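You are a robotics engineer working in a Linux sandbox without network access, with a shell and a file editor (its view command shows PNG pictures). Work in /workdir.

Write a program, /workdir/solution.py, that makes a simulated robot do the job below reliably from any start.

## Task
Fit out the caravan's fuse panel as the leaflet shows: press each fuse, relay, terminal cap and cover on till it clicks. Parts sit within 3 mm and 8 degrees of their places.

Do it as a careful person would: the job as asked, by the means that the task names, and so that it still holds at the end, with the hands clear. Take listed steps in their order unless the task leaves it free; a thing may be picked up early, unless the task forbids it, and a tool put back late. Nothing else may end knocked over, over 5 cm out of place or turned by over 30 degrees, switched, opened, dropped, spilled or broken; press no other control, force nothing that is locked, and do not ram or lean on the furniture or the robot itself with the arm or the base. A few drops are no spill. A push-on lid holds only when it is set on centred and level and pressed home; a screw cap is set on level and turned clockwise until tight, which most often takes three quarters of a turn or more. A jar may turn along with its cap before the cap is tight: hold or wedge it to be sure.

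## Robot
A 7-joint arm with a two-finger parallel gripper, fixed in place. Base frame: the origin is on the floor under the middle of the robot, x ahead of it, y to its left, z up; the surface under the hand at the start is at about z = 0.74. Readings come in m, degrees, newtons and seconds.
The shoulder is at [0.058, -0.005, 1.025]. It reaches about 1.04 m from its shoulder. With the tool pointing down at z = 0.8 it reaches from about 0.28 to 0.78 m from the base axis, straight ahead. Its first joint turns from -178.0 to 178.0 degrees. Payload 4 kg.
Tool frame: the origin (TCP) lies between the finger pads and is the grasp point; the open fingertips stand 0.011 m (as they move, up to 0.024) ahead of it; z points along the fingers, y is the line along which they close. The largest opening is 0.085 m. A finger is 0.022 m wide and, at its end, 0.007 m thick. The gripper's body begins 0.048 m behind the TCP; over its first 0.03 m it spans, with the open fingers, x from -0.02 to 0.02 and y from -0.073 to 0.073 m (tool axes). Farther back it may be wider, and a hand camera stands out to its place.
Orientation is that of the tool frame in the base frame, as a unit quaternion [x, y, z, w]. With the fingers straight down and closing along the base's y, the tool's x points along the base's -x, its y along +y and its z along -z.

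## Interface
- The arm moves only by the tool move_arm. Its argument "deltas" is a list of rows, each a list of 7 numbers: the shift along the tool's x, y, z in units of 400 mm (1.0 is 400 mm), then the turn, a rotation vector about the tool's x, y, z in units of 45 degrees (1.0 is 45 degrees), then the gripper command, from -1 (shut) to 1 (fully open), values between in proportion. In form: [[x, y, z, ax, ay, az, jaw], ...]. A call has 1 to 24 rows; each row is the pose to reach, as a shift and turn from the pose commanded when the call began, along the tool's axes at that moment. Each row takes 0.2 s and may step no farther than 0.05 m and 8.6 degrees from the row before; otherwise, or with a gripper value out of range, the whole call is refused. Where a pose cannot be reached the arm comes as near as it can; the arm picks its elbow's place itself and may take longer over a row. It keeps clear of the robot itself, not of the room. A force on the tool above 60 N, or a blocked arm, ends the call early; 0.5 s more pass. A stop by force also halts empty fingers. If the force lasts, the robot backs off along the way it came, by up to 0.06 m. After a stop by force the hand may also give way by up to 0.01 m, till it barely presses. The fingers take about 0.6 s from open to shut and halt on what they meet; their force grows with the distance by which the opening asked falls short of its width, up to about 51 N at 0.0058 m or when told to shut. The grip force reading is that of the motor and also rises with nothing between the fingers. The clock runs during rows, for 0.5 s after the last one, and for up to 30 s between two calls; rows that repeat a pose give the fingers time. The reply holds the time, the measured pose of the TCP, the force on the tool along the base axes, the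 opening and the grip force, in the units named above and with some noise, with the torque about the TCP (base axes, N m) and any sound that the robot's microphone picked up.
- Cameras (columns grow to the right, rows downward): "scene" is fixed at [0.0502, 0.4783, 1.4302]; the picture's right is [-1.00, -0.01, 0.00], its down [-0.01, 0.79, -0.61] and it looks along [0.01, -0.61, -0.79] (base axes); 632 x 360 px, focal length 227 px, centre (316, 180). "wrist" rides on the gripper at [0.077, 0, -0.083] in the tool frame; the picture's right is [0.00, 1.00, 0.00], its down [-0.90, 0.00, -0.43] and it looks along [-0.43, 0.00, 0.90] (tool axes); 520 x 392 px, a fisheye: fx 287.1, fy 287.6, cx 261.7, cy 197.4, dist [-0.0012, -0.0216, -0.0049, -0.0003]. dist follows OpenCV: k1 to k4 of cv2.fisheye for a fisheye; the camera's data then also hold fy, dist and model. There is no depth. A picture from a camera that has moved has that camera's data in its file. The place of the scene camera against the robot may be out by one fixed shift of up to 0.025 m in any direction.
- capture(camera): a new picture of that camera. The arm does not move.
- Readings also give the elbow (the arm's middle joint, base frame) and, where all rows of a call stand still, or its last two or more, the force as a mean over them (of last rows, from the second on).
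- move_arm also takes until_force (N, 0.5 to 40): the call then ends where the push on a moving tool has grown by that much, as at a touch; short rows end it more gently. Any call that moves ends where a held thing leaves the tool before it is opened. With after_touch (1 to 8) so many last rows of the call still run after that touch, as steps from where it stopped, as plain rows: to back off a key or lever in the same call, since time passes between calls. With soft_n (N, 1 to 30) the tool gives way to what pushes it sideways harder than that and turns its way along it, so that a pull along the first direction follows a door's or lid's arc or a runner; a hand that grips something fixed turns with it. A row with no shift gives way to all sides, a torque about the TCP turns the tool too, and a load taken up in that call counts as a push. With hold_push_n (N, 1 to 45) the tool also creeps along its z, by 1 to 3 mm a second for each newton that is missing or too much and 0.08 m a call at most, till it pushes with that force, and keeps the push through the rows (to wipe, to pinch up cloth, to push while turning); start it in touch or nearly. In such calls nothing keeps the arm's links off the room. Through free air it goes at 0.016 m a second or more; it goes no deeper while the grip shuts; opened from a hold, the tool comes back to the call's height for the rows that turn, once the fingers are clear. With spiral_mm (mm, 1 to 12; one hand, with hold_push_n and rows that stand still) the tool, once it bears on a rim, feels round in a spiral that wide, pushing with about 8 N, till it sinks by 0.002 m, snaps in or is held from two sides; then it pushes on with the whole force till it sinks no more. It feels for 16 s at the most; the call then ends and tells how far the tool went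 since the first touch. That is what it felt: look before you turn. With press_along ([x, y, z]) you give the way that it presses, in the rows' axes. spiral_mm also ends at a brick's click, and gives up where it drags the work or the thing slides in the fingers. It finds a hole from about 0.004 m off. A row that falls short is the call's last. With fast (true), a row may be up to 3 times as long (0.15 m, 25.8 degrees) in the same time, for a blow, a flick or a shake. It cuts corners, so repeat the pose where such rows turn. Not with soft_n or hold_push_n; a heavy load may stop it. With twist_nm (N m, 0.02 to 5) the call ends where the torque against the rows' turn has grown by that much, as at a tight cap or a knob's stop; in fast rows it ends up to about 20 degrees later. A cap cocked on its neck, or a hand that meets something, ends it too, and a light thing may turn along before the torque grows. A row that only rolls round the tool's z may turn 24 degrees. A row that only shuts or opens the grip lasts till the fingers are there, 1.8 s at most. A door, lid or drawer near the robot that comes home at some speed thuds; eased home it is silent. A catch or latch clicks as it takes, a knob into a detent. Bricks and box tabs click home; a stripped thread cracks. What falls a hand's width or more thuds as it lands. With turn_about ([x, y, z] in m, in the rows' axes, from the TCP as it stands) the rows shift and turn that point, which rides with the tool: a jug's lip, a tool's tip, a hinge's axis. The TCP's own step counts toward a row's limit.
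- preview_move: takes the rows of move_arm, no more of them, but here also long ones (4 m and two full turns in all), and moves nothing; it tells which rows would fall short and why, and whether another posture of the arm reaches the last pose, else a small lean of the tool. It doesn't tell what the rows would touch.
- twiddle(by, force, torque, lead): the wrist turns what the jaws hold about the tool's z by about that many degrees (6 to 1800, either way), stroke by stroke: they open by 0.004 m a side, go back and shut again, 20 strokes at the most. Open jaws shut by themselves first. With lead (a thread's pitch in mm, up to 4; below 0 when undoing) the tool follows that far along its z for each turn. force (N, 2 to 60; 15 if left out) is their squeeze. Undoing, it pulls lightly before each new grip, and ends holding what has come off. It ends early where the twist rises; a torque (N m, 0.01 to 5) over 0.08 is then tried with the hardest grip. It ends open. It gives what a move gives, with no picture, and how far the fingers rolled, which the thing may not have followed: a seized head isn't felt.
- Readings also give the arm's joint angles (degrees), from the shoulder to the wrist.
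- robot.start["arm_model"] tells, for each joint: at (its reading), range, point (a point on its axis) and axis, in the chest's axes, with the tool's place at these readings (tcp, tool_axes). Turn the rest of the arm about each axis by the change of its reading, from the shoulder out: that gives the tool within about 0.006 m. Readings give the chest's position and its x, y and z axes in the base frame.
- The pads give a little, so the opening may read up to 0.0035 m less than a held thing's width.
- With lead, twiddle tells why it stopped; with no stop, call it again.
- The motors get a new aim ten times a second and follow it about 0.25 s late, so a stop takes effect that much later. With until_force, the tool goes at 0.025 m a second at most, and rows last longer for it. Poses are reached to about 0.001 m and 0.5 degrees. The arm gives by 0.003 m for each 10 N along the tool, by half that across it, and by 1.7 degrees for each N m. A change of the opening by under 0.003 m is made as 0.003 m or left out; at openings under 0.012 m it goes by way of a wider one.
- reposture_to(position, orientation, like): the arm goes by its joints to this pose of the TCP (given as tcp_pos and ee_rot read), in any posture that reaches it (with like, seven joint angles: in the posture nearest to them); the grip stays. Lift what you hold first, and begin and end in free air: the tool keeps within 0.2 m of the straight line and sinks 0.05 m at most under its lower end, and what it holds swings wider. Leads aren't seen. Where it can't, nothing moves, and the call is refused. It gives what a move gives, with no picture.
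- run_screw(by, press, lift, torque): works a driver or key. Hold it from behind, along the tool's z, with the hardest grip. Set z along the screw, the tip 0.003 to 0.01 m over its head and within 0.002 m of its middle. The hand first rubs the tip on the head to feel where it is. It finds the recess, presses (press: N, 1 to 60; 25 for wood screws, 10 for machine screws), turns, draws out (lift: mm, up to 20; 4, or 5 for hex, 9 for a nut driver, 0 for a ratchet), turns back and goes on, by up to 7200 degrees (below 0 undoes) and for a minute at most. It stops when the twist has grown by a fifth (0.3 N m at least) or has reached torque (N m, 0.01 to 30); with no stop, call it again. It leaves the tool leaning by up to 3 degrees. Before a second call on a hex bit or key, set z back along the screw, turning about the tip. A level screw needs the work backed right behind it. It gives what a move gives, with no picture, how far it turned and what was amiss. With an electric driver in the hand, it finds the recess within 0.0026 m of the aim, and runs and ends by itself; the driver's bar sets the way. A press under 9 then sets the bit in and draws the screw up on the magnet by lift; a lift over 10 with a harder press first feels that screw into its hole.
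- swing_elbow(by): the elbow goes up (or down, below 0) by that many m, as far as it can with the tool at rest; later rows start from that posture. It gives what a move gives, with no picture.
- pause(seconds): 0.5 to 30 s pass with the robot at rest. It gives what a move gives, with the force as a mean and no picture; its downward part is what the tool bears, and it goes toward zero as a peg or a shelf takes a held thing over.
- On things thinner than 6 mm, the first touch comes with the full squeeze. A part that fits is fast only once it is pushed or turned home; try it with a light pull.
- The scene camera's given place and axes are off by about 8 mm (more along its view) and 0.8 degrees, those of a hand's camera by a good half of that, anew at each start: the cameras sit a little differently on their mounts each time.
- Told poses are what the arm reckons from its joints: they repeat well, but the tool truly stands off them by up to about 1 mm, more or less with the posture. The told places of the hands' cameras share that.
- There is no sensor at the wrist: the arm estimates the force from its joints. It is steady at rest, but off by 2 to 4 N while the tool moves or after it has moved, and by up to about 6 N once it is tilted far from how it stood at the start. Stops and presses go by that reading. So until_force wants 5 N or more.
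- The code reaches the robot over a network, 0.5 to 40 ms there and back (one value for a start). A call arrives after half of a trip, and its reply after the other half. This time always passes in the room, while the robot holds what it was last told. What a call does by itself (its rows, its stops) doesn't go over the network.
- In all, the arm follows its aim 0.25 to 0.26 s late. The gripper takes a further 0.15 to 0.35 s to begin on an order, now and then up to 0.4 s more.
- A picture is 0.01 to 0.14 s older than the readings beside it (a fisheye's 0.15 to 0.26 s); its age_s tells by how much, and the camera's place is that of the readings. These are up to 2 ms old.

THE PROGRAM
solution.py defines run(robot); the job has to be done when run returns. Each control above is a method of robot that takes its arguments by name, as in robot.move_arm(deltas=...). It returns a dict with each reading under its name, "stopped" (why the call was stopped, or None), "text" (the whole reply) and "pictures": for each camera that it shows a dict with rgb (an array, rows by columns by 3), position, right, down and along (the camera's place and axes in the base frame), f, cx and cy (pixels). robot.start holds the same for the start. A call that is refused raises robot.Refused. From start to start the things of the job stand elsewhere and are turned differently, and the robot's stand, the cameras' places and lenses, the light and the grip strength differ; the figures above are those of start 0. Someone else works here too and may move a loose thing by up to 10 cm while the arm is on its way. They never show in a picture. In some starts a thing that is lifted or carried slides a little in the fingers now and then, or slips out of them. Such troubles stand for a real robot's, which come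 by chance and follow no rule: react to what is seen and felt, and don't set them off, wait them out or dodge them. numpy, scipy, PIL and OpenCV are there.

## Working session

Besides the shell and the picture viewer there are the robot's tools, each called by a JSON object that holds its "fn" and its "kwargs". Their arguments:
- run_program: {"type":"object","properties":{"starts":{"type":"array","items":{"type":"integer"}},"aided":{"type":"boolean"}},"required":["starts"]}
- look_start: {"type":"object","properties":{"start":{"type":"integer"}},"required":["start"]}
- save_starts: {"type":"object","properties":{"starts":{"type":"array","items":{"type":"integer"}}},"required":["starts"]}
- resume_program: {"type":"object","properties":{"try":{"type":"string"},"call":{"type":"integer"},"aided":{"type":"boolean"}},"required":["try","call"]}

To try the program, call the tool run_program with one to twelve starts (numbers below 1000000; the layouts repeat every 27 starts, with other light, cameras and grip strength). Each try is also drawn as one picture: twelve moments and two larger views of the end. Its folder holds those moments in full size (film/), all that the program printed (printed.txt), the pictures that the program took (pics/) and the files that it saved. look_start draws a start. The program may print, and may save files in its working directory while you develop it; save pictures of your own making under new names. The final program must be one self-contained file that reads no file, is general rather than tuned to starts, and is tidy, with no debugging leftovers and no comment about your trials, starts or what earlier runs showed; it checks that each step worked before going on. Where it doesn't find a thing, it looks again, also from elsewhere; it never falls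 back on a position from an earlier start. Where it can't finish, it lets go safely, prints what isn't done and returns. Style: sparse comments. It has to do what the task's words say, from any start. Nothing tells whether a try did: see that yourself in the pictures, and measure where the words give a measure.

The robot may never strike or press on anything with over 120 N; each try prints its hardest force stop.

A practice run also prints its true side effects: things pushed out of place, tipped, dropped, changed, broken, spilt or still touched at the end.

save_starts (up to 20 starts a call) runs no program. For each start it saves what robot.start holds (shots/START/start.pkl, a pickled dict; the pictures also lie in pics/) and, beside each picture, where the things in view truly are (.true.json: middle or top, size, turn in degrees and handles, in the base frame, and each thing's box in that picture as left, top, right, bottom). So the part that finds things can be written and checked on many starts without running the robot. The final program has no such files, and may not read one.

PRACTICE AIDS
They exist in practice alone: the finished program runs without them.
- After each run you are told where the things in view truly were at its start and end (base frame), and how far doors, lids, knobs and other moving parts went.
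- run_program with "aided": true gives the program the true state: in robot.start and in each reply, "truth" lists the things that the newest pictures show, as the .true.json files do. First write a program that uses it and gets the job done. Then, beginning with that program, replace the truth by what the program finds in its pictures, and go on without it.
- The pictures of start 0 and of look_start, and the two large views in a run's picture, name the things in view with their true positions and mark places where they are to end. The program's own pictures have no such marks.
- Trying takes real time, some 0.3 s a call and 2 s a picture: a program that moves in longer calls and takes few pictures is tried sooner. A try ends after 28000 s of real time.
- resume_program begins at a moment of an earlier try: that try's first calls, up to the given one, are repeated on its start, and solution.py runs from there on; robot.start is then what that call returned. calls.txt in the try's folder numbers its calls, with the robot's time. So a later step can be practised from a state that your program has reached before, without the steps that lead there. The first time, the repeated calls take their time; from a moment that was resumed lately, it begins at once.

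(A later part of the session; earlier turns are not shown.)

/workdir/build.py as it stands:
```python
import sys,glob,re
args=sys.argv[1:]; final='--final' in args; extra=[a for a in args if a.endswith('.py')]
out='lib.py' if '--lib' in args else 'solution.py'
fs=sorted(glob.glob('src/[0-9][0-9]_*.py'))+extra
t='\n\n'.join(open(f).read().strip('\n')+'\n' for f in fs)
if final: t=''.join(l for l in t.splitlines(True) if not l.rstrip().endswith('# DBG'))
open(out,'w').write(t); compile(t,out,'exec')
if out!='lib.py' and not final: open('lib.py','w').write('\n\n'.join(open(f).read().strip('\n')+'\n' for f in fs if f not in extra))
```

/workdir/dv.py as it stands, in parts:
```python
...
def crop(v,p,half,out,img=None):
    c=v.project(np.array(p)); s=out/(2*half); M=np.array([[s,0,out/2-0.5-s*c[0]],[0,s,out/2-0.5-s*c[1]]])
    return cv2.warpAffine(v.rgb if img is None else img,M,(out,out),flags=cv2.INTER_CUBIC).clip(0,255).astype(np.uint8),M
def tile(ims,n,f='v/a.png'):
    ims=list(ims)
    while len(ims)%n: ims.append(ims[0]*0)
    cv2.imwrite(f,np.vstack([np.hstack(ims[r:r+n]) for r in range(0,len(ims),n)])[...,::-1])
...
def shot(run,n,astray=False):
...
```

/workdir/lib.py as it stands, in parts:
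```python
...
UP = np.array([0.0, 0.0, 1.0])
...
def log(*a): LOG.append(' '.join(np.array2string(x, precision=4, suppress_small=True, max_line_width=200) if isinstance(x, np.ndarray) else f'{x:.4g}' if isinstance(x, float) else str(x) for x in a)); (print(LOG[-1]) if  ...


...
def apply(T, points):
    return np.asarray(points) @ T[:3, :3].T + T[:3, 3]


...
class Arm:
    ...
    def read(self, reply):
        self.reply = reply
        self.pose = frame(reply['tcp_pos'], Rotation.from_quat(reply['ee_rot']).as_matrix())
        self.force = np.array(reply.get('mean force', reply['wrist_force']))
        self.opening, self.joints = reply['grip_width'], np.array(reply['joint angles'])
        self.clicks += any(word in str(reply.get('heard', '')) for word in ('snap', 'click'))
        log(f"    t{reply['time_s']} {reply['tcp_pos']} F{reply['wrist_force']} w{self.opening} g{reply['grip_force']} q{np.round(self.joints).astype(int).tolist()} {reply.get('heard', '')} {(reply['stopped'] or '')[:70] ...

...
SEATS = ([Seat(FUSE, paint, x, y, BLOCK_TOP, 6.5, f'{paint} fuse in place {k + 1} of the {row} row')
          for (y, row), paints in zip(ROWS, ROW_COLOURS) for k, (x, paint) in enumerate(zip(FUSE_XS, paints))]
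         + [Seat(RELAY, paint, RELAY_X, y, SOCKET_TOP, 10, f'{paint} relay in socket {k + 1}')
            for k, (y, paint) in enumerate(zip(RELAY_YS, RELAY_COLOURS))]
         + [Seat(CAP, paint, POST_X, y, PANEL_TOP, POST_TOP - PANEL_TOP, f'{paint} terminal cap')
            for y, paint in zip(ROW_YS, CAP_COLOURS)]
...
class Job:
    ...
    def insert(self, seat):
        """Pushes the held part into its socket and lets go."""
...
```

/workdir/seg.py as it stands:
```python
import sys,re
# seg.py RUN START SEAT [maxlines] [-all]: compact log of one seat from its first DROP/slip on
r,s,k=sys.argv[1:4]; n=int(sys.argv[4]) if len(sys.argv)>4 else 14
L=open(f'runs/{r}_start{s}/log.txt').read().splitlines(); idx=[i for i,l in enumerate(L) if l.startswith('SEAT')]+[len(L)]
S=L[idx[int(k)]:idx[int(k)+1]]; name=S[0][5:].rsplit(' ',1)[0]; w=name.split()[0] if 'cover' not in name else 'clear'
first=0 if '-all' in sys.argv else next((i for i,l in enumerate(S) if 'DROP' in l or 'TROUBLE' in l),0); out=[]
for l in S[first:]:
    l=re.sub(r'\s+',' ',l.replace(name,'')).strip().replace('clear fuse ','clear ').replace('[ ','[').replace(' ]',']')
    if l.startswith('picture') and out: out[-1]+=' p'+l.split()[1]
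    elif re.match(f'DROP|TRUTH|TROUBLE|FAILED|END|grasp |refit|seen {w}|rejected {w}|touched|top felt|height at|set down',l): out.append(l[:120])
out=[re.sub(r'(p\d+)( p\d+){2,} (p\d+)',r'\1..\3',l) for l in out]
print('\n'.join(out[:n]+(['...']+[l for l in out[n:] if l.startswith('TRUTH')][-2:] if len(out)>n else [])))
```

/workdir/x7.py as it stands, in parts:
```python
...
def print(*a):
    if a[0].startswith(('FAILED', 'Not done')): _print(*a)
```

```bash
cd /workdir; python3 seg.py 029 85 3 24 -all; echo; python3 seg.py 029 83 6 30 -all
```

```text
seen red fuse at [0.4371 -0.0953 0.7426] yaw -5.7 up [1. 0. 0.05] q 0.96 n 1868 p36
refit red fuse at [0.4365 -0.0955 0.7426] yaw -6.7 up [1. 0. 0.05] q 0.91 n 775 moved [-0.5183 -0.194 0.]
grasp fuse to stage cost 1.8 axis 1 lean 0 roll 8 [0.4336 -0.0952 0.7643] 0.0291 True
height at grasp -0.9945
set down at height -0.2945 p37
refit red fuse at [0.4154 0.1499 0.7426] yaw -66.8 up [1. 0. 0.05] q 0.87 n 716 moved [0.8307 -0.2759 0.]
grasp fuse direct cost 6.5 axis 1 lean 65 roll -93 [0.4071 0.1692 0.7602] 0.0291 True
height at grasp -0.5367 p38
touched 1.067 over the mouth [0.4 -0.6 7.6]
top felt -3.7
END height -3.7 clicks 0
TROUBLE it did not click p39 p40
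seen red fuse at [0.5781 0.0305 0.7796] yaw 88.3 up [1. -0.01 0.06] q 0.93 n 3382 p41
refit red fuse at [0.5781 0.031 0.7796] yaw 88.5 up [1. -0.01 0.06] q 0.93 n 767 moved [0.039 0.5382 0.]
grasp fuse to stage cost 1.4 axis 1 lean 0 roll -95 [0.578 0.028 0.8012] 0.0291 True
height at grasp -2.577
set down at height -0.3178 p42 p43
seen red fuse at [0.4134 0.1503 0.7426] yaw -65.8 up [1. 0. 0.05] q 0.93 n 1936 p44
refit red fuse at [0.4142 0.1497 0.7426] yaw -65.5 up [1. 0. 0.05] q 0.92 n 712 moved [0.7902 -0.661 0.]
grasp fuse direct cost 6.5 axis 1 lean 65 roll -92 [0.4055 0.1688 0.7602] 0.0291 True
height at grasp -0.4367 p45
touched -1.364 over the mouth [0.5 1. 5.1]
top felt 2.8
END height -0.3 clicks 1

seen green fuse at [0.7451 -0.0387 0.7426] yaw 101.7 up [1. 0. 0.05] q 0.96 n 1613 p53
refit green fuse at [0.7454 -0.0372 0.7426] yaw 101.1 up [1. 0. 0.05] q 0.94 n 663 moved [0.2431 1.4732 0.]
grasp fuse to stage cost 1.5 axis 1 lean 0 roll -76 [0.746 -0.0401 0.7643] 0.0291 True
height at grasp -0.9945
TROUBLE the part slipped out of the fingers p54 p55
seen green fuse at [0.64 -0.1179 0.7426] yaw 65.7 up [1. 0. 0.05] q 0.96 n 1582 p56 p57
seen green fuse at [0.6403 -0.1179 0.7426] yaw 65.3 up [1. 0. 0.05] q 0.95 n 1603 p58
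refit green fuse at [0.6405 -0.1179 0.7426] yaw 64.6 up [1. 0. 0.05] q 0.94 n 630 moved [0.1773 0.046 0.]
grasp fuse to stage cost 5.3 axis 2 lean 0 roll -14 [0.6378 -0.1166 0.7643] 0.0285 True
height at grasp -0.9056
set down at height -0.736 p59
refit green fuse at [0.5173 -0.1687 0.7426] yaw -17.9 up [1. 0. 0.05] q 0.96 n 650 moved [-0.8333 0.3531 0.]
grasp fuse to stage cost 1.7 axis 1 lean 0 roll 2 [0.5145 -0.1678 0.7643] 0.0291 True
height at grasp -0.7945
set down at height -0.09455 p60
refit green fuse at [0.4737 -0.2016 0.7426] yaw -113.5 up [1. 0. 0.05] q 0.93 n 606 moved [-1.075 -2.2313 0.]
grasp fuse direct cost 6.5 axis 1 lean 65 roll -90 [0.4821 -0.1823 0.7602] 0.0291 True
height at grasp 0.2633 p61
touched -2.831 over the mouth [-0.1 0.7 3.7]
top felt -4
END height -4 clicks 0
TROUBLE it did not click p62 p63
seen green fuse at [0.5153 -0.2889 0.7818] yaw -137.1 up [-0.98 -0.09 -0.2] q 0.96 n 2725 p64
refit green fuse at [0.5145 -0.2882 0.7818] yaw -143.0 up [-0.98 -0.09 -0.2] q 0.96 n 659 moved [-0.5996 0.484 0.]
grasp fuse to stage cost 1.3 axis 1 lean 5 roll -110 [0.5158 -0.285 0.802] 0.0291 True
height at grasp -2.629
set down at height -0.1575 p65 p66
seen green fuse at [0.4771 -0.1905 0.7426] yaw 65.2 up [1. 0. 0.05] q 0.97 n 1612 p67
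refit green fuse at [0.4774 -0.1898 0.7426] yaw 65.2 up [1. 0. 0.05] q 0.95 n 660 moved [0.2224 0.646 0.]
grasp fuse to stage cost 1.4 axis 1 lean 0 roll -90 [0.4761 -0.1925 0.7643] 0.0291 True
...
```

View /workdir/runs/029_start85/film.png

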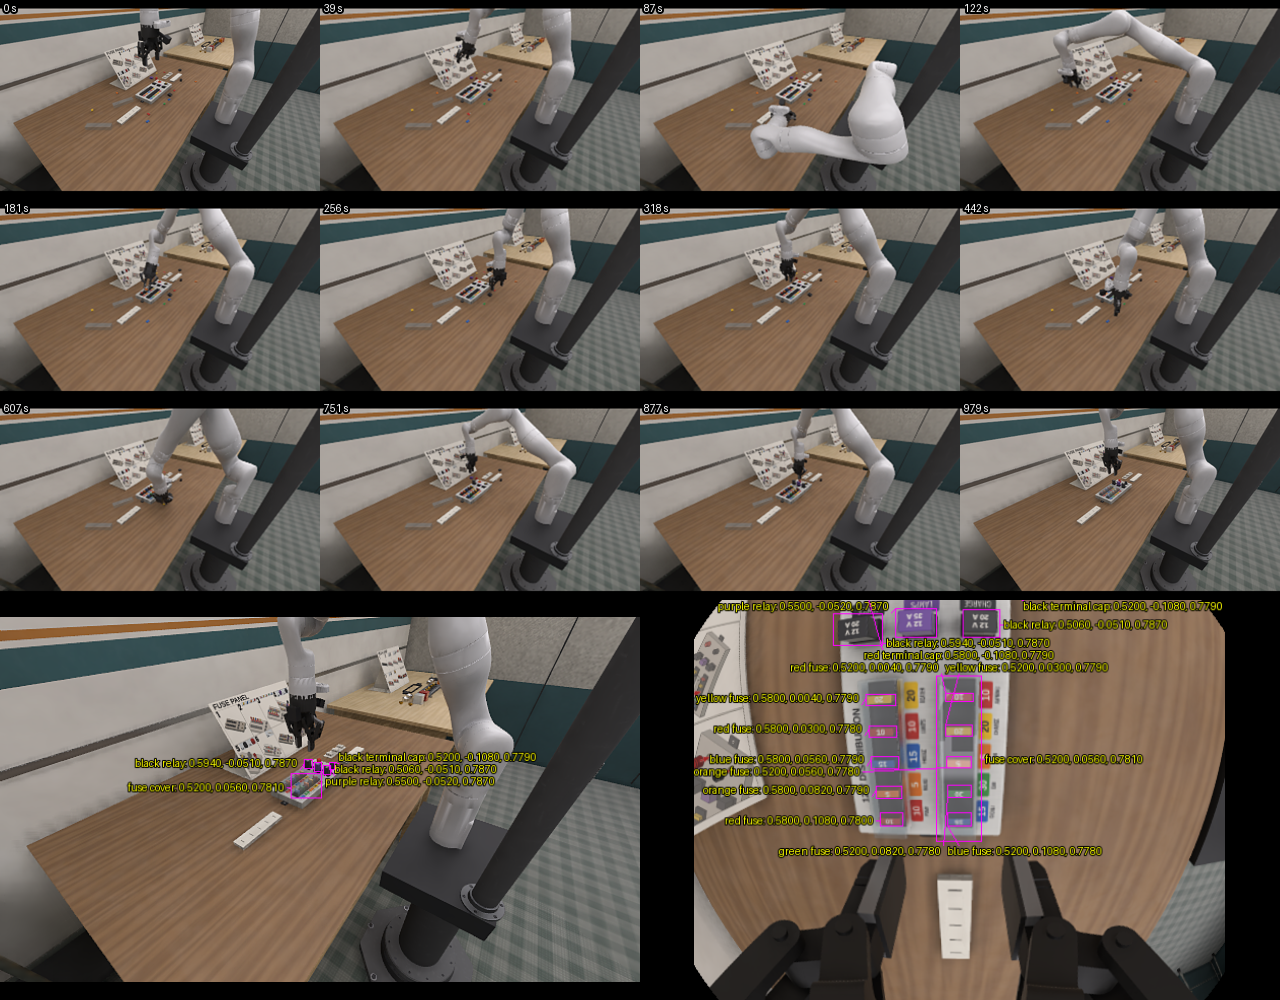

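```bash
cd /workdir && python3 - <<'EOF'
import re
for s,p in ((85,38),(83,61)):
    L=open(f'runs/029_start{s}/log.txt').read().splitlines()
    i=next(k for k,l in enumerate(L) if l.strip()==f'picture {p}')
    for l in L[i:i+60]:
        if 'ended early' in l: continue
        l=re.sub(r' q\[.*?\]','',l).strip()
        if re.match('slide|press|touched|top|END',l) or 'w0.027' in l or 'w0.0 ' in l: print(l[:100])
        if 'END' in l: break
    print()
EOF
python3 - <<'EOF'
import sys; sys.path.insert(0,'/workdir')
import os; os.chdir('/workdir')
from dv import *
ims=[]
for run,ns,k in (('029_start85',(38,39,45),3),('029_start83',(61,62,54),6)):
    for n in ns:
        v,S=shot(run,n); ims.append(crop(v,apply(S.panel,SEATS[k].place+0.012*UP),70,330)[0])
tile(ims,3)
EOF
```

```text
touched 1.067 over the mouth [ 0.4 -0.6  7.6]
slide [0. 0. 0.] [ 0.2 -0.4  7.7]
slide [1.3 0.  0. ] [ 0.3 -0.3  7.6]
slide [2.6 0.  0. ] [ 0.3 -0.3  7.6]
slide [1.3 0.  0. ] [ 0.3 -0.3  7.6]
slide [0. 0. 0.] [ 0.3 -0.3  7.7]
slide [-1.3 -0.   0. ] [-0.3 -0.2  7.8]
slide [-2.6 -0.   0. ] [-0.8 -0.1  7.8]
slide [-3.9  0.   0. ] [-2.5 -0.3  7.7]
slide [-2.6 -0.   0. ] [-2.5 -0.3  7.7]
slide [-1.3 -0.   0. ] [-2.4 -0.3  7.6]
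slide [0. 0. 0.] [-2.3 -0.3  7.6]
slide [1.3 0.  0. ] [-1.1 -0.2  7.6]
press [-0.1 -0.2  7.5] [0.7 0.8 9.4]
press [-0.1 -0.1  7.6] [-0.7  0.5 12.5]
press [-0.  -0.2  7.5] [ 0.1  0.3 15.5]
press [ 0.2 -0.2  7.4] [-1.9  0.3 21.8]
press [ 0.2 -0.2  7.4] [ 0.1  0.1 23.5]
press [ 0.3 -0.2  7.3] [ 0.4  0.4 27.9]
press [ 0.5 -0.3  7.3] [ 1.   0.2 31.2]
press [ 0.6 -0.3  7.2] [-0.3 -0.5 35.9]
press [ 4.9 -0.4  1.6] [ 3.9 -4.6 29.5]
t306.6 [0.5798, 0.0303, 0.8259] F[0.2, 1.1, -0.8] w0.0 g41.4
t308.1 [0.5793, 0.0306, 0.8079] F[0.3, 0.9, -1.0] w0.0 g40.9
top felt -3.7
t309.0 [0.5795, 0.0313, 0.8289] F[0.4, -0.7, -0.9] w0.0 g40.7
END red fuse in place 4 of the back row height -3.7 clicks 0

touched -2.831 over the mouth [-0.1  0.7  3.7]
slide [0. 0. 0.] [-0.1  0.5  3.7]
slide [ 1.3 -0.   0. ] [-0.1  0.6  3.7]
slide [ 2.6 -0.   0. ] [-0.   0.5  3.6]
press [-0.3 -0.1  3.2] [ 0.3 -0.4  7.2]
press [-0.3  0.2  2.9] [ 0.9 -1.4 10.2]
t490.0 [0.5301, -0.2748, 0.8252] F[1.9, 0.0, 0.8] w0.0 g38.2
t491.6 [0.5304, -0.2745, 0.8076] F[0.7, 0.5, 0.6] w0.0 g37.7
top felt -4
t492.5 [0.53, -0.2744, 0.829] F[-0.8, 0.6, -0.3] w0.0 g38.0
END green fuse in place 2 of the front row height -4 clicks 0
```

View /workdir/v/a.png

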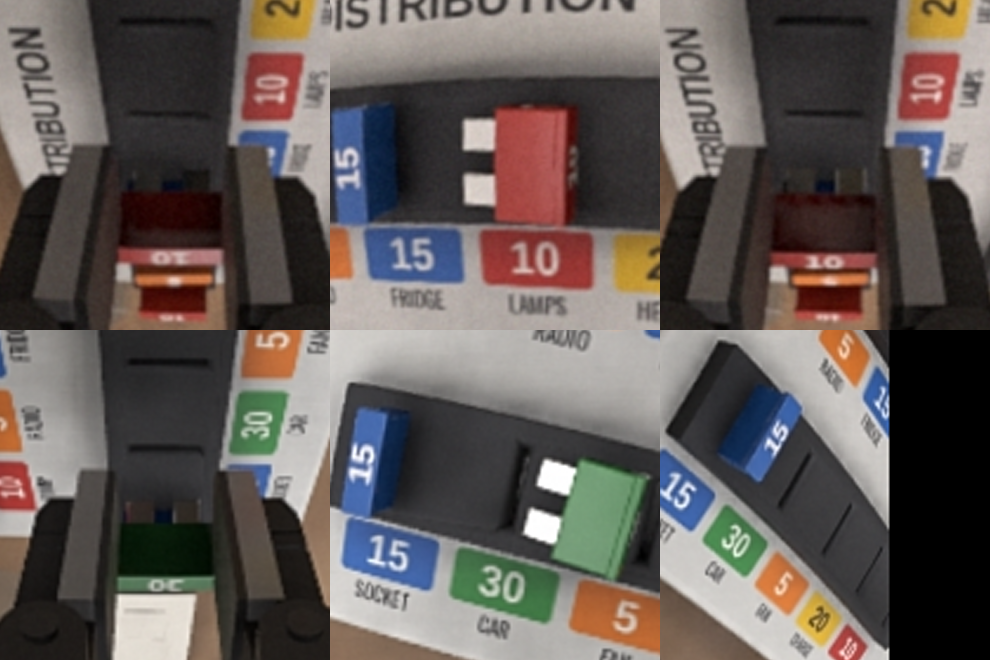

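```bash
cd /workdir && python3 - <<'EOF'
import re,glob,numpy as np
rows=[]
for f in sorted(glob.glob('runs/02[3679]_start*/log.txt')):
    L=open(f).read().splitlines(); name=None; cur=None
    for l in L:
        if l.startswith('SEAT'): name=l.split()[2]
        l=l.strip()
        if l.startswith('touched'): cur=dict(h=[],p=[],f=f[5:-8],name=name)
        elif cur is None: continue
        elif l.startswith('slide'): cur['h'].append(float(re.findall(r'\[(.*?)\]',l)[1].split()[2]))
        elif l.startswith('press'): cur['p'].append(1)
        elif l.startswith(('END','TROUBLE')):
            if cur['name'] in('fuse','relay') and cur['p'] and cur['h']: rows.append((cur['name'],cur['h'][-1],max(cur['h'])-cur['h'][-1],len(cur['h']),l.startswith('END') and 'clicks 0' not in l,cur['f'],l[-30:]))
            cur=None
for nm in('fuse','relay'):
    ok=np.array([r[1:4] for r in rows if r[0]==nm and r[4]]); print(nm,len(ok),'ok heights',np.percentile(ok[:,0],[0,10,50,90,97,99,100]).round(1))
    print(sorted([(r[1],round(r[2],1),r[3]) for r in rows if r[0]==nm and r[4]])[-10:])
    for r in rows:
        if r[0]==nm and not r[4]: print('  bad',r[1],round(r[2],1),r[3],r[5],r[6])
EOF
```

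```text
fuse 472 ok heights [1.6 3.4 4.3 5.3 5.9 6.8 8.5]
[(6.2, 0.4, 7), (6.4, 0.1, 2), (6.6, 0.0, 3), (6.6, 0.1, 3), (6.7, 0.6, 6), (7.1, 0.1, 3), (7.5, 0.0, 3), (8.1, 0.0, 3), (8.2, 0.0, 7), (8.5, 0.7, 6)]
  bad 4.1 0.1 3 023_start60 he back row height -3 clicks 0
  bad 2.2 0.4 11 027_start39  back row height -3.3 clicks 0
  bad 3.6 0.1 3 029_start83 e front row height -4 clicks 0
  bad 7.6 0.2 12 029_start85  back row height -3.7 clicks 0
relay 139 ok heights [2.9 4.3 5.2 6.3 7.4 8.3 8.9]
[(6.7, 0.0, 8), (6.8, 0.0, 3), (6.8, 0.1, 3), (6.9, 0.1, 3), (7.1, 0.1, 3), (7.5, 0.1, 7), (7.8, 0.7, 7), (8.0, 1.3, 6), (8.5, 0.0, 3), (8.9, 0.3, 7)]
```

```bash
cd /workdir && python3 build.py x7.py
```

```text
(no output)
```

{"fn": "run_program", "kwargs": {"starts": [0,1,14,16,18,39,21,23,24,25,28,29], "aided": true}}

```text
start 0: the program ran to its end; ended at 1970 s after 1517 calls; force stops 0; side effects: none; picture: runs/030_start0/film.png
truly, at the start (base frame, m): red fuse middle [0.688, -0.188, 0.743], turned -164.0 degrees; orange fuse middle [0.693, 0.157, 0.743], turned -31.0 degrees; blue fuse middle [0.599, 0.294, 0.743], turned -170.0 degrees; red fuse middle [0.653, 0.106, 0.743], turned -177.0 degrees; yellow fuse middle [0.745, -0.314, 0.743], turned -52.0 degrees; blue fuse middle [0.557, -0.43, 0.743], turned 55.0 degrees; green fuse middle [0.495, 0.427, 0.743], turned 151.0 degrees; orange fuse middle [0.661, -0.479, 0.743], turned -16.0 degrees; yellow fuse middle [0.427, 0.044, 0.743], turned -107.0 degrees; red fuse middle [0.466, -0.292, 0.743], turned 98.0 degrees; black relay middle [0.581, -0.173, 0.748], turned 75.0 degrees; purple relay middle [0.667, -0.235, 0.748], turned 174.0 degrees; black relay middle [0.632,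 -0.152, 0.748], turned -103.0 degrees; red terminal cap middle [0.676, -0.128, 0.751], turned 165.0 degrees; black terminal cap middle [0.718, -0.451, 0.751], turned 107.0 degrees; fuse cover middle [0.666, -0.016, 0.752], turned 78.0 degrees
truly, at the end (base frame, m): orange fuse middle [0.58, 0.082, 0.778], turned 90.0 degrees; red fuse middle [0.58, 0.108, 0.779], turned -90.0 degrees; blue fuse middle [0.52, 0.108, 0.778], turned -90.0 degrees; green fuse middle [0.52, 0.082, 0.779], turned -90.0 degrees; orange fuse middle [0.52, 0.056, 0.779], turned -90.0 degrees; red fuse middle [0.389, 0.084, 0.743], turned -85.0 degrees; black relay middle [0.506, -0.052, 0.787], turned 90.0 degrees; purple relay middle [0.384, 0.006, 0.748], turned -95.0 degrees; black relay middle [0.594, -0.052, 0.787], turned -90.0 degrees; red terminal cap middle [0.58, -0.108, 0.779], turned 142.0 degrees; black terminal cap middle [0.52, -0.108, 0.779], turned 82.0 degrees; fuse cover middle [0.58, 0.056, 0.781], turned -90.0 degrees; fuse cover middle [0.584, 0.224, 0.755], turned -65.0 degrees
FAILED red fuse in place 5 of the front row
FAILED purple relay in socket 2
FAILED cover of the front row

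start 1: the program ran to its end; ended at 1916 s after 1365 calls; force stops 0; side effects: none; picture: runs/030_start1/film.png
truly, at the start (base frame, m): red fuse middle [0.287, -0.338, 0.743], turned 101.0 degrees; orange fuse middle [0.622, -0.431, 0.743], turned -43.0 degrees; blue fuse middle [0.543, -0.466, 0.743], turned -52.0 degrees; red fuse middle [0.576, -0.148, 0.743], turned 77.0 degrees; yellow fuse middle [0.262, -0.866, 0.743], turned -122.0 degrees; blue fuse middle [0.22, -0.683, 0.743], turned 125.0 degrees; green fuse middle [0.475, -0.207, 0.743], turned -109.0 degrees; orange fuse middle [0.512, -0.54, 0.743], turned 64.0 degrees; yellow fuse middle [0.752, -0.167, 0.743], turned 67.0 degrees; red fuse middle [0.357, -0.552, 0.743], turned -128.0 degrees; black relay middle [0.366, -0.776, 0.748], turned 102.0 degrees; purple relay middle [0.252, -0.447, 0.748], turned 114.0 degrees; black relay middle [0.442, -0.572, 0.748], turned -2.0 degrees; red terminal cap middle [0.196, -0.722, 0.751], turned -65.0 degrees; black terminal cap middle [0.2, -0.389, 0.751], turned -44.0 degrees; fuse cover middle [0.776, -0.275, 0.752], turned 48.0 degrees
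truly, at the end (base frame, m): red fuse middle [0.441, -0.365, 0.779], turned 45.0 degrees; orange fuse middle [0.539, -0.352, 0.778], turned -135.0 degrees; blue fuse middle [0.52, -0.371, 0.778], turned 45.0 degrees; red fuse middle [0.557, -0.334, 0.778], turned -135.0 degrees; yellow fuse middle [0.46, -0.347, 0.778], turned 45.0 degrees; blue fuse middle [0.515, -0.292, 0.778], turned -135.0 degrees; green fuse middle [0.496, -0.31, 0.778], turned -135.0 degrees; orange fuse middle [0.478, -0.328, 0.778], turned -135.0 degrees; yellow fuse middle [0.484, -0.408, 0.779], turned 45.0 degrees; red fuse middle [0.502, -0.389, 0.779], turned -135.0 degrees; black relay middle [0.391, -0.394, 0.787], turned 45.0 degrees; purple relay middle [0.422, -0.425, 0.787], turned -135.0 degrees; black relay middle [0.453, -0.457, 0.787], turned 45.0 degrees; red terminal cap middle [0.404, -0.487, 0.779], turned -67.0 degrees; black terminal cap middle [0.362, -0.444, 0.779], turned -40.0 degrees; fuse cover middle [0.478, -0.328, 0.781], turned 45.0 degrees

start 14: the program ran to its end; ended at 2436 s after 1702 calls; force stops 0; side effects: none; picture: runs/030_start14/film.png
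truly, at the start (base frame, m): red fuse middle [0.449, 0.062, 0.743], turned -102.0 degrees; orange fuse middle [0.619, 0.204, 0.743], turned -118.0 degrees; red fuse middle [0.373, 0.421, 0.743], turned -41.0 degrees; yellow fuse middle [0.694, -0.313, 0.743], turned 175.0 degrees; blue fuse middle [0.674, -0.244, 0.743], turned 81.0 degrees; green fuse middle [0.655, 0.155, 0.743], turned 101.0 degrees; orange fuse middle [0.457, -0.188, 0.743], turned 106.0 degrees; yellow fuse middle [0.471, 0.219, 0.743], turned 130.0 degrees; red fuse middle [0.406, -0.354, 0.743], turned -98.0 degrees; black relay middle [0.37, -0.006, 0.748], turned 42.0 degrees; purple relay middle [0.58, -0.398, 0.748], turned 99.0 degrees; black relay middle [0.706, -0.403, 0.748], turned 79.0 degrees; red terminal cap middle [0.785, -0.27, 0.751], turned -19.0 degrees; black terminal cap middle [0.698, -0.066, 0.751], turned -101.0 degrees; fuse cover middle [0.627, 0.467, 0.752], turned 86.0 degrees; fuse cover middle [0.724, 0.397, 0.752], turned 134.0 degrees
truly, at the end (base frame, m): red fuse middle [0.58, 0.158, 0.779], turned -90.0 degrees; orange fuse middle [0.58, 0.132, 0.779], turned 90.0 degrees; blue fuse middle [0.58, 0.106, 0.779], turned -90.0 degrees; red fuse middle [0.58, 0.08, 0.779], turned -90.0 degrees; yellow fuse middle [0.52, 0.08, 0.778], turned -90.0 degrees; blue fuse middle [0.52, 0.158, 0.779], turned -90.0 degrees; green fuse middle [0.52, 0.132, 0.778], turned -90.0 degrees; orange fuse middle [0.52, 0.106, 0.778], turned -90.0 degrees; yellow fuse middle [0.58, 0.054, 0.779], turned -90.0 degrees; red fuse middle [0.52, 0.054, 0.778], turned -90.0 degrees; black relay middle [0.594, -0.002, 0.787], turned -90.0 degrees; purple relay middle [0.55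, -0.002, 0.787], turned -90.0 degrees; black relay middle [0.506, -0.002, 0.787], turned 90.0 degrees; red terminal cap middle [0.58, -0.058, 0.779], turned 54.0 degrees; black terminal cap middle [0.52, -0.058, 0.779], turned -128.0 degrees; fuse cover middle [0.426, 0.12, 0.752], turned -85.0 degrees
FAILED cover of the back row
FAILED cover of the front row

start 16: the program ran to its end; ended at 1593 s after 1137 calls; force stops 0; side effects: none; picture: runs/030_start16/film.png
truly, at the start (base frame, m): red fuse middle [0.403, -0.316, 0.743], turned -98.0 degrees; orange fuse middle [0.437, -0.271, 0.743], turned -60.0 degrees; blue fuse middle [0.432, -0.146, 0.743], turned 84.0 degrees; red fuse middle [0.693, -0.236, 0.743], turned 147.0 degrees; yellow fuse middle [0.138, -0.623, 0.743], turned -121.0 degrees; blue fuse middle [0.302, -0.445, 0.743], turned 82.0 degrees; green fuse middle [0.623, -0.099, 0.743], turned -63.0 degrees; orange fuse middle [0.273, -0.49, 0.743], turned -44.0 degrees; yellow fuse middle [0.55, -0.27, 0.745], turned 145.0 degrees; red fuse middle [0.178, -0.801, 0.743], turned 117.0 degrees; black relay middle [0.184, -0.497, 0.748], turned -152.0 degrees; purple relay middle [0.425, -0.581, 0.748], turned -4.0 degrees; black relay middle [0.219, -0.773, 0.748], turned -13.0 degrees; red terminal cap middle [0.249, -0.413, 0.751], turned 11.0 degrees; black terminal cap middle [0.168, -0.549, 0.751], turned -22.0 degrees; fuse cover middle [0.588, -0.405, 0.752], turned 60.0 degrees
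truly, at the end (base frame, m): red fuse middle [0.557, -0.334, 0.779], turned -135.0 degrees; orange fuse middle [0.539, -0.352, 0.778], turned -135.0 degrees; blue fuse middle [0.514, -0.291, 0.779], turned -135.0 degrees; red fuse middle [0.502, -0.389, 0.778], turned 45.0 degrees; yellow fuse middle [0.459, -0.347, 0.779], turned -135.0 degrees; blue fuse middle [0.52, -0.37, 0.778], turned -135.0 degrees; green fuse middle [0.496, -0.31, 0.779], turned -135.0 degrees; orange fuse middle [0.478, -0.328, 0.779], turned -135.0 degrees; yellow fuse middle [0.483, -0.407, 0.779], turned -135.0 degrees; red fuse middle [0.441, -0.365, 0.778], turned -135.0 degrees; black relay middle [0.454, -0.456, 0.787], turned -135.0 degrees; purple relay middle [0.422, -0.426, 0.787], turned -135.0 degrees; black relay middle [0.391, -0.395, 0.787], turned -135.0 degrees; red terminal cap middle [0.404, -0.487, 0.779], turned 2.0 degrees; black terminal cap middle [0.362, -0.444, 0.779], turned -30.0 degrees; fuse cover middle [0.52, -0.371, 0.781], turned 45.0 degrees

start 18: the program ran to its end; ended at 1632 s after 1227 calls; force stops 0; side effects: none; picture: runs/030_start18/film.png
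truly, at the start (base frame, m): red fuse middle [0.453, -0.292, 0.743], turned -69.0 degrees; orange fuse middle [0.627, 0.367, 0.743], turned 78.0 degrees; blue fuse middle [0.392, 0.146, 0.743], turned 25.0 degrees; red fuse middle [0.678, 0.157, 0.743], turned 59.0 degrees; yellow fuse middle [0.453, -0.356, 0.743], turned 71.0 degrees; blue fuse middle [0.681, -0.348, 0.743], turned -91.0 degrees; green fuse middle [0.817, 0.128, 0.743], turned 39.0 degrees; orange fuse middle [0.547, -0.462, 0.743], turned -97.0 degrees; yellow fuse middle [0.441, 0.263, 0.743], turned -154.0 degrees; red fuse middle [0.383, -0.461, 0.743], turned 76.0 degrees; black relay middle [0.694, -0.032, 0.748], turned 136.0 degrees; purple relay middle [0.358, -0.318, 0.748], turned 45.0 degrees; black relay middle [0.674, -0.196, 0.748], turned -14.0 degrees; red terminal cap middle [0.684, -0.107, 0.751], turned 170.0 degrees; black terminal cap middle [0.388, -0.382, 0.751], turned -74.0 degrees; fuse cover middle [0.61, 0.242, 0.752], turned -83.0 degrees
truly, at the end (base frame, m): red fuse middle [0.58, -0.02, 0.778], turned -90.0 degrees; orange fuse middle [0.58, 0.032, 0.779], turned 90.0 degrees; blue fuse middle [0.58, 0.006, 0.778], turned -90.0 degrees; red fuse middle [0.58, 0.058, 0.778], turned -90.0 degrees; yellow fuse middle [0.58, -0.046, 0.779], turned 90.0 degrees; blue fuse middle [0.52, 0.058, 0.778], turned -90.0 degrees; green fuse middle [0.52, 0.032, 0.778], turned -90.0 degrees; orange fuse middle [0.52, 0.006, 0.778], turned 90.0 degrees; yellow fuse middle [0.52, -0.02, 0.778], turned -90.0 degrees; red fuse middle [0.52, -0.046, 0.779], turned 90.0 degrees; black relay middle [0.506, -0.102, 0.787], turned -90.0 degrees; purple relay middle [0.55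, -0.102, 0.787], turned -90.0 degrees; black relay middle [0.594, -0.102, 0.787], turned -90.0 degrees; red terminal cap middle [0.58, -0.158, 0.779], turned 154.0 degrees; black terminal cap middle [0.52, -0.158, 0.779], turned -65.0 degrees; fuse cover middle [0.58, 0.006, 0.781], turned 90.0 degrees

start 39: the program ran to its end; ended at 1411 s after 1071 calls; force stops 0; side effects: none; picture: runs/030_start39/film.png
truly, at the start (base frame, m): red fuse middle [0.441, -0.019, 0.743], turned -77.0 degrees; orange fuse middle [0.319, 0.379, 0.743], turned 52.0 degrees; blue fuse middle [0.669, 0.418, 0.743], turned 78.0 degrees; yellow fuse middle [0.647, -0.112, 0.743], turned 102.0 degrees; blue fuse middle [0.396, -0.217, 0.743], turned 137.0 degrees; green fuse middle [0.437, 0.174, 0.743], turned 101.0 degrees; orange fuse middle [0.783, -0.235, 0.743], turned -146.0 degrees; yellow fuse middle [0.725, 0.453, 0.743], turned -70.0 degrees; red fuse middle [0.406, 0.041, 0.743], turned 9.0 degrees; black relay middle [0.663, 0.04, 0.748], turned -88.0 degrees; purple relay middle [0.615, -0.2, 0.753], turned -8.0 degrees; black relay middle [0.451, -0.26, 0.748], turned 174.0 degrees; red terminal cap middle [0.625, -0.318, 0.751], turned -67.0 degrees; black terminal cap middle [0.661, -0.417, 0.751], turned -139.0 degrees; fuse cover middle [0.67, 0.239, 0.752], turned 92.0 degrees; fuse cover middle [0.453, 0.516, 0.752], turned -110.0 degrees
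truly, at the end (base frame, m): red fuse middle [0.58, 0.08, 0.778], turned -90.0 degrees; orange fuse middle [0.58, 0.132, 0.778], turned 90.0 degrees; blue fuse middle [0.58, 0.106, 0.778], turned -90.0 degrees; red fuse middle [0.58, 0.158, 0.779], turned -90.0 degrees; yellow fuse middle [0.58, 0.054, 0.778], turned -90.0 degrees; blue fuse middle [0.52, 0.158, 0.778], turned -90.0 degrees; green fuse middle [0.52, 0.132, 0.778], turned -90.0 degrees; orange fuse middle [0.52, 0.106, 0.78], turned -90.0 degrees; yellow fuse middle [0.52, 0.08, 0.779], turned -90.0 degrees; red fuse middle [0.52, 0.054, 0.778], turned 90.0 degrees; black relay middle [0.594, -0.002, 0.787], turned -90.0 degrees; purple relay middle [0.55, -0.002, 0.787], turned -90.0 degrees; black relay middle [0.506, -0.002, 0.787], turned -90.0 degrees; red terminal cap middle [0.58, -0.058, 0.779], turned -65.0 degrees; black terminal cap middle [0.52, -0.058, 0.779], turned -135.0 degrees; fuse cover middle [0.58, 0.106, 0.781], turned 90.0 degrees

start 21: the program ran to its end; ended at 1889 s after 1224 calls; force stops 0; side effects: none; picture: runs/030_start21/film.png
truly, at the start (base frame, m): red fuse middle [0.705, -0.325, 0.743], turned 61.0 degrees; orange fuse middle [0.47, 0.394, 0.743], turned 86.0 degrees; blue fuse middle [0.662, 0.105, 0.743], turned 75.0 degrees; red fuse middle [0.69, 0.162, 0.743], turned -128.0 degrees; yellow fuse middle [0.781, -0.346, 0.743], turned -178.0 degrees; blue fuse middle [0.37, -0.074, 0.743], turned -60.0 degrees; green fuse middle [0.459, 0.161, 0.743], turned -57.0 degrees; orange fuse middle [0.665, -0.124, 0.743], turned 143.0 degrees; yellow fuse middle [0.396, 0.148, 0.743], turned -109.0 degrees; red fuse middle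 [0.635, -0.357, 0.743], turned 0.0 degrees; black relay middle [0.671, -0.268, 0.748], turned -13.0 degrees; purple relay middle [0.589, -0.237, 0.752], turned 173.0 degrees; black relay middle [0.436, -0.039, 0.748], turned -19.0 degrees; red terminal cap middle [0.553, -0.428, 0.751], turned 96.0 degrees; black terminal cap middle [0.584, -0.504, 0.751], turned -12.0 degrees; fuse cover middle [0.664, 0.356, 0.752], turned -101.0 degrees
truly, at the end (base frame, m): red fuse middle [0.58, 0.03, 0.778], turned -90.0 degrees; orange fuse middle [0.52, 0.056, 0.779], turned 90.0 degrees; blue fuse middle [0.58, 0.056, 0.779], turned -90.0 degrees; red fuse middle [0.58, 0.108, 0.778], turned -90.0 degrees; yellow fuse middle [0.52, 0.03, 0.779], turned 90.0 degrees; blue fuse middle [0.52, 0.108, 0.778], turned -90.0 degrees; green fuse middle [0.52, 0.082, 0.779], turned -90.0 degrees; orange fuse middle [0.58, 0.082, 0.778], turned -90.0 degrees; yellow fuse middle [0.58, 0.004, 0.779], turned -90.0 degrees; red fuse middle [0.52, 0.004, 0.779], turned 90.0 degrees; black relay middle [0.506, -0.051, 0.787], turned -90.0 degrees; purple relay middle [0.55, -0.052, 0.787], turned -90.0 degrees; black relay middle [0.594, -0.052, 0.787], turned -90.0 degrees; red terminal cap middle [0.58, -0.108, 0.779], turned 107.0 degrees; black terminal cap middle [0.52, -0.108, 0.779], turned -13.0 degrees; fuse cover middle [0.58, 0.056, 0.781], turned -90.0 degrees

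start 23: the program ran to its end; ended at 1708 s after 1249 calls; force stops 0; side effects: none; picture: runs/030_start23/film.png
truly, at the start (base frame, m): red fuse middle [0.668, 0.021, 0.743], turned -51.0 degrees; orange fuse middle [0.507, 0.263, 0.743], turned -120.0 degrees; blue fuse middle [0.714, 0.127, 0.743], turned 85.0 degrees; red fuse middle [0.619, 0.391, 0.743], turned 80.0 degrees; blue fuse middle [0.715, 0.076, 0.743], turned 53.0 degrees; green fuse middle [0.648, 0.422, 0.743], turned -14.0 degrees; orange fuse middle [0.496, 0.056, 0.743], turned -138.0 degrees; yellow fuse middle [0.496, 0.563, 0.743], turned -178.0 degrees; red fuse middle [0.742, -0.267, 0.743], turned -117.0 degrees; black relay middle [0.503, -0.21, 0.748], turned -92.0 degrees; purple relay middle [0.601, -0.237, 0.748], turned -158.0 degrees; black relay middle [0.517, 0.01, 0.748], turned -135.0 degrees; red terminal cap middle [0.531, -0.289, 0.751], turned 33.0 degrees; black terminal cap middle [0.428, 0.047, 0.751], turned -53.0 degrees; fuse cover middle [0.456, 0.197, 0.752], turned 83.0 degrees; fuse cover middle [0.752, 0.587, 0.752], turned -87.0 degrees
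truly, at the end (base frame, m): red fuse middle [0.63, 0.23, 0.778], turned -90.0 degrees; orange fuse middle [0.63, 0.282, 0.778], turned 90.0 degrees; blue fuse middle [0.63, 0.256, 0.778], turned -90.0 degrees; red fuse middle [0.63, 0.308, 0.778], turned -90.0 degrees; yellow fuse middle [0.63, 0.204, 0.779], turned 90.0 degrees; blue fuse middle [0.57, 0.308, 0.779], turned 90.0 degrees; green fuse middle [0.57, 0.282, 0.779], turned -90.0 degrees; orange fuse middle [0.57, 0.256, 0.778], turned -90.0 degrees; yellow fuse middle [0.57, 0.23, 0.779], turned 90.0 degrees; red fuse middle [0.57, 0.204, 0.779], turned -90.0 degrees; black relay middle [0.556, 0.148, 0.787], turned -90.0 degrees; purple relay middle [0.6, 0.148, 0.787], turned -90.0 degrees; black relay middle [0.644, 0.148, 0.787], turned -90.0 degrees; red terminal cap middle [0.63, 0.092, 0.779], turned 40.0 degrees; black terminal cap middle [0.57, 0.092, 0.779], turned -80.0 degrees; fuse cover middle [0.63, 0.256, 0.781], turned 90.0 degrees

start 24: the program ran to its end; ended at 1483 s after 1146 calls; force stops 0; side effects: none; picture: runs/030_start24/film.png
truly, at the start (base frame, m): red fuse middle [0.77, -0.201, 0.743], turned 159.0 degrees; orange fuse middle [0.71, 0.26, 0.743], turned -154.0 degrees; blue fuse middle [0.69, 0.315, 0.743], turned 151.0 degrees; red fuse middle [0.692, 0.433, 0.743], turned 127.0 degrees; yellow fuse middle [0.408, 0.049, 0.743], turned -160.0 degrees; blue fuse middle [0.558, -0.094, 0.743], turned -157.0 degrees; green fuse middle [0.473, 0.484, 0.743], turned 24.0 degrees; orange fuse middle [0.407, -0.003, 0.743], turned 40.0 degrees; yellow fuse middle [0.462, 0.169, 0.743], turned -12.0 degrees; red fuse middle [0.692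, 0.146, 0.743], turned -52.0 degrees; black relay middle [0.452, -0.053, 0.748], turned -85.0 degrees; purple relay middle [0.579, -0.017, 0.748], turned -87.0 degrees; black relay middle [0.686, -0.05, 0.748], turned 35.0 degrees; red terminal cap middle [0.672, -0.245, 0.751], turned -38.0 degrees; black terminal cap middle [0.342, -0.147, 0.751], turned -153.0 degrees; fuse cover middle [0.395, 0.293, 0.752], turned 103.0 degrees
truly, at the end (base frame, m): red fuse middle [0.52, 0.154, 0.779], turned -90.0 degrees; orange fuse middle [0.58, 0.232, 0.778], turned -90.0 degrees; blue fuse middle [0.58, 0.206, 0.778], turned -90.0 degrees; red fuse middle [0.58, 0.18, 0.778], turned -90.0 degrees; yellow fuse middle [0.52, 0.18, 0.778], turned 90.0 degrees; blue fuse middle [0.52, 0.258, 0.779], turned -90.0 degrees; green fuse middle [0.52, 0.232, 0.778], turned -90.0 degrees; orange fuse middle [0.52, 0.206, 0.779], turned 90.0 degrees; yellow fuse middle [0.58, 0.154, 0.779], turned -90.0 degrees; red fuse middle [0.58, 0.258, 0.778], turned -90.0 degrees; black relay middle [0.506, 0.099, 0.787], turned -90.0 degrees; purple relay middle [0.55, 0.098, 0.787], turned -90.0 degrees; black relay middle [0.594, 0.098, 0.787], turned -90.0 degrees; red terminal cap middle [0.58, 0.042, 0.779], turned -44.0 degrees; black terminal cap middle [0.52, 0.042, 0.779], turned -149.0 degrees; fuse cover middle [0.58, 0.206, 0.781], turned 90.0 degrees

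start 25: the program ran to its end; ended at 1537 s after 1136 calls; force stops 0; side effects: none; picture: runs/030_start25/film.png
truly, at the start (base frame, m): red fuse middle [0.651, -0.013, 0.743], turned 56.0 degrees; orange fuse middle [0.464, 0.249, 0.743], turned 69.0 degrees; blue fuse middle [0.653, 0.078, 0.743], turned 160.0 degrees; red fuse middle [0.651, 0.165, 0.743], turned 132.0 degrees; blue fuse middle [0.57, -0.1, 0.745], turned -15.0 degrees; green fuse middle [0.538, 0.459, 0.743], turned -69.0 degrees; orange fuse middle [0.649, -0.131, 0.743], turned -12.0 degrees; yellow fuse middle [0.404, 0.117, 0.743], turned 109.0 degrees; red fuse middle [0.678, 0.035, 0.743], turned 14.0 degrees; black relay middle [0.376, -0.15, 0.748], turned -168.0 degrees; purple relay middle [0.668, -0.364, 0.748], turned -18.0 degrees; black relay middle [0.736, -0.291, 0.748], turned -43.0 degrees; red terminal cap middle [0.472, -0.326, 0.751], turned 149.0 degrees; black terminal cap middle [0.711, -0.414, 0.751], turned -150.0 degrees; fuse cover middle [0.594, 0.336, 0.752], turned -74.0 degrees; fuse cover middle [0.701, 0.339, 0.752], turned -90.0 degrees
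truly, at the end (base frame, m): red fuse middle [0.58, 0.08, 0.779], turned -90.0 degrees; orange fuse middle [0.58, 0.132, 0.778], turned -90.0 degrees; blue fuse middle [0.58, 0.106, 0.779], turned -90.0 degrees; red fuse middle [0.58, 0.158, 0.779], turned -90.0 degrees; yellow fuse middle [0.578, 0.067, 0.778], turned 10.0 degrees; blue fuse middle [0.52, 0.158, 0.778], turned -90.0 degrees; green fuse middle [0.52, 0.132, 0.779], turned -90.0 degrees; orange fuse middle [0.52, 0.106, 0.778], turned -90.0 degrees; yellow fuse middle [0.52, 0.08, 0.778], turned 90.0 degrees; red fuse middle [0.52, 0.054, 0.779], turned 90.0 degrees; black relay middle [0.594, -0.002, 0.787], turned -90.0 degrees; purple relay middle [0.55, -0.002, 0.787], turned -90.0 degrees; black relay middle [0.506, -0.002, 0.787], turned 90.0 degrees; red terminal cap middle [0.58, -0.058, 0.779], turned 164.0 degrees; black terminal cap middle [0.52, -0.058, 0.779], turned 165.0 degrees; fuse cover middle [0.58, 0.106, 0.781], turned 90.0 degrees

start 28: the program ran to its end; ended at 1796 s after 1364 calls; force stops 0; side effects: none; picture: runs/030_start28/film.png
truly, at the start (base frame, m): red fuse middle [0.287, -0.338, 0.743], turned 101.0 degrees; orange fuse middle [0.622, -0.431, 0.743], turned -43.0 degrees; blue fuse middle [0.543, -0.466, 0.743], turned -52.0 degrees; yellow fuse middle [0.262, -0.866, 0.743], turned -122.0 degrees; blue fuse middle [0.22, -0.683, 0.743], turned 125.0 degrees; green fuse middle [0.475, -0.207, 0.743], turned -109.0 degrees; yellow fuse middle [0.752, -0.167, 0.743], turned 67.0 degrees; red fuse middle [0.357, -0.552, 0.743], turned -128.0 degrees; black relay middle [0.366, -0.776, 0.748], turned 102.0 degrees; purple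 relay middle [0.252, -0.447, 0.748], turned 114.0 degrees; black relay middle [0.442, -0.572, 0.748], turned -2.0 degrees; red terminal cap middle [0.196, -0.722, 0.751], turned -65.0 degrees; black terminal cap middle [0.2, -0.389, 0.751], turned -44.0 degrees; fuse cover middle [0.776, -0.275, 0.752], turned 48.0 degrees; fuse cover middle [0.679, -0.277, 0.752], turned -136.0 degrees; fuse holder middle [0.24, -0.573, 0.746], turned -135.0 degrees
truly, at the end (base frame, m): red fuse middle [0.441, -0.365, 0.778], turned -135.0 degrees; orange fuse middle [0.539, -0.352, 0.779], turned -135.0 degrees; blue fuse middle [0.521, -0.371, 0.779], turned -135.0 degrees; red fuse middle [0.557, -0.334, 0.778], turned -135.0 degrees; yellow fuse middle [0.46, -0.347, 0.778], turned -135.0 degrees; blue fuse middle [0.515, -0.291, 0.778], turned 45.0 degrees; green fuse middle [0.496, -0.31, 0.779], turned 45.0 degrees; orange fuse middle [0.478, -0.328, 0.778], turned 45.0 degrees; yellow fuse middle [0.484, -0.408, 0.778], turned -135.0 degrees; red fuse middle [0.502, -0.389, 0.779], turned 45.0 degrees; black relay middle [0.391, -0.394, 0.787], turned -135.0 degrees; purple relay middle [0.423, -0.425, 0.787], turned -135.0 degrees; black relay middle [0.454, -0.456, 0.787], turned -135.0 degrees; red terminal cap middle [0.404, -0.487, 0.779], turned -60.0 degrees; black terminal cap middle [0.362, -0.444, 0.779], turned -42.0 degrees; fuse cover middle [0.478, -0.328, 0.781], turned 45.0 degrees

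start 29: the program ran to its end; ended at 1458 s after 1127 calls; force stops 1, the hardest at 60 N; side effects: none; picture: runs/030_start29/film.png
truly, at the start (base frame, m): red fuse middle [0.282, -0.379, 0.743], turned 42.0 degrees; orange fuse middle [0.684, -0.294, 0.743], turned -6.0 degrees; blue fuse middle [0.642, -0.08, 0.743], turned 91.0 degrees; red fuse middle [0.58, -0.208, 0.743], turned -7.0 degrees; yellow fuse middle [0.375, -0.332, 0.743], turned 112.0 degrees; blue fuse middle [0.43, -0.528, 0.743], turned 140.0 degrees; green fuse middle [0.746, -0.037, 0.743], turned 101.0 degrees; orange fuse middle [0.317, -0.424, 0.743], turned 127.0 degrees; yellow fuse middle [0.601, -0.408, 0.743], turned -47.0 degrees; red fuse middle [0.403, -0.278, 0.743], turned -58.0 degrees; black relay middle [0.224, -0.441, 0.748], turned 12.0 degrees; purple relay middle [0.438, -0.677, 0.748], turned 91.0 degrees; black relay middle [0.345, -0.709, 0.748], turned 82.0 degrees; red terminal cap middle [0.259, -0.65, 0.751], turned -12.0 degrees; black terminal cap middle [0.117, -0.603, 0.751], turned 169.0 degrees; fuse cover middle [0.722, -0.193, 0.752], turned -152.0 degrees
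truly, at the end (base frame, m): red fuse middle [0.477, -0.33, 0.778], turned -135.0 degrees; orange fuse middle [0.574, -0.317, 0.778], turned 45.0 degrees; blue fuse middle [0.55, -0.256, 0.779], turned -135.0 degrees; red fuse middle [0.593, -0.299, 0.778], turned -135.0 degrees; yellow fuse middle [0.495, -0.311, 0.779], turned 45.0 degrees; blue fuse middle [0.556, -0.335, 0.779], turned -135.0 degrees; green fuse middle [0.531, -0.274, 0.778], turned -135.0 degrees; orange fuse middle [0.513, -0.292, 0.779], turned -135.0 degrees; yellow fuse middle [0.519, -0.372, 0.779], turned 45.0 degrees; red fuse middle [0.537, -0.353, 0.779], turned -135.0 degrees; black relay middle [0.489, -0.422, 0.788], turned -135.0 degrees; purple relay middle [0.458, -0.39, 0.787], turned -135.0 degrees; black relay middle [0.427, -0.359, 0.787], turned -135.0 degrees; red terminal cap middle [0.44, -0.451, 0.779], turned -3.0 degrees; black terminal cap middle [0.397, -0.409, 0.779], turned -178.0 degrees; fuse cover middle [0.556, -0.335, 0.781], turned -135.0 degrees
```

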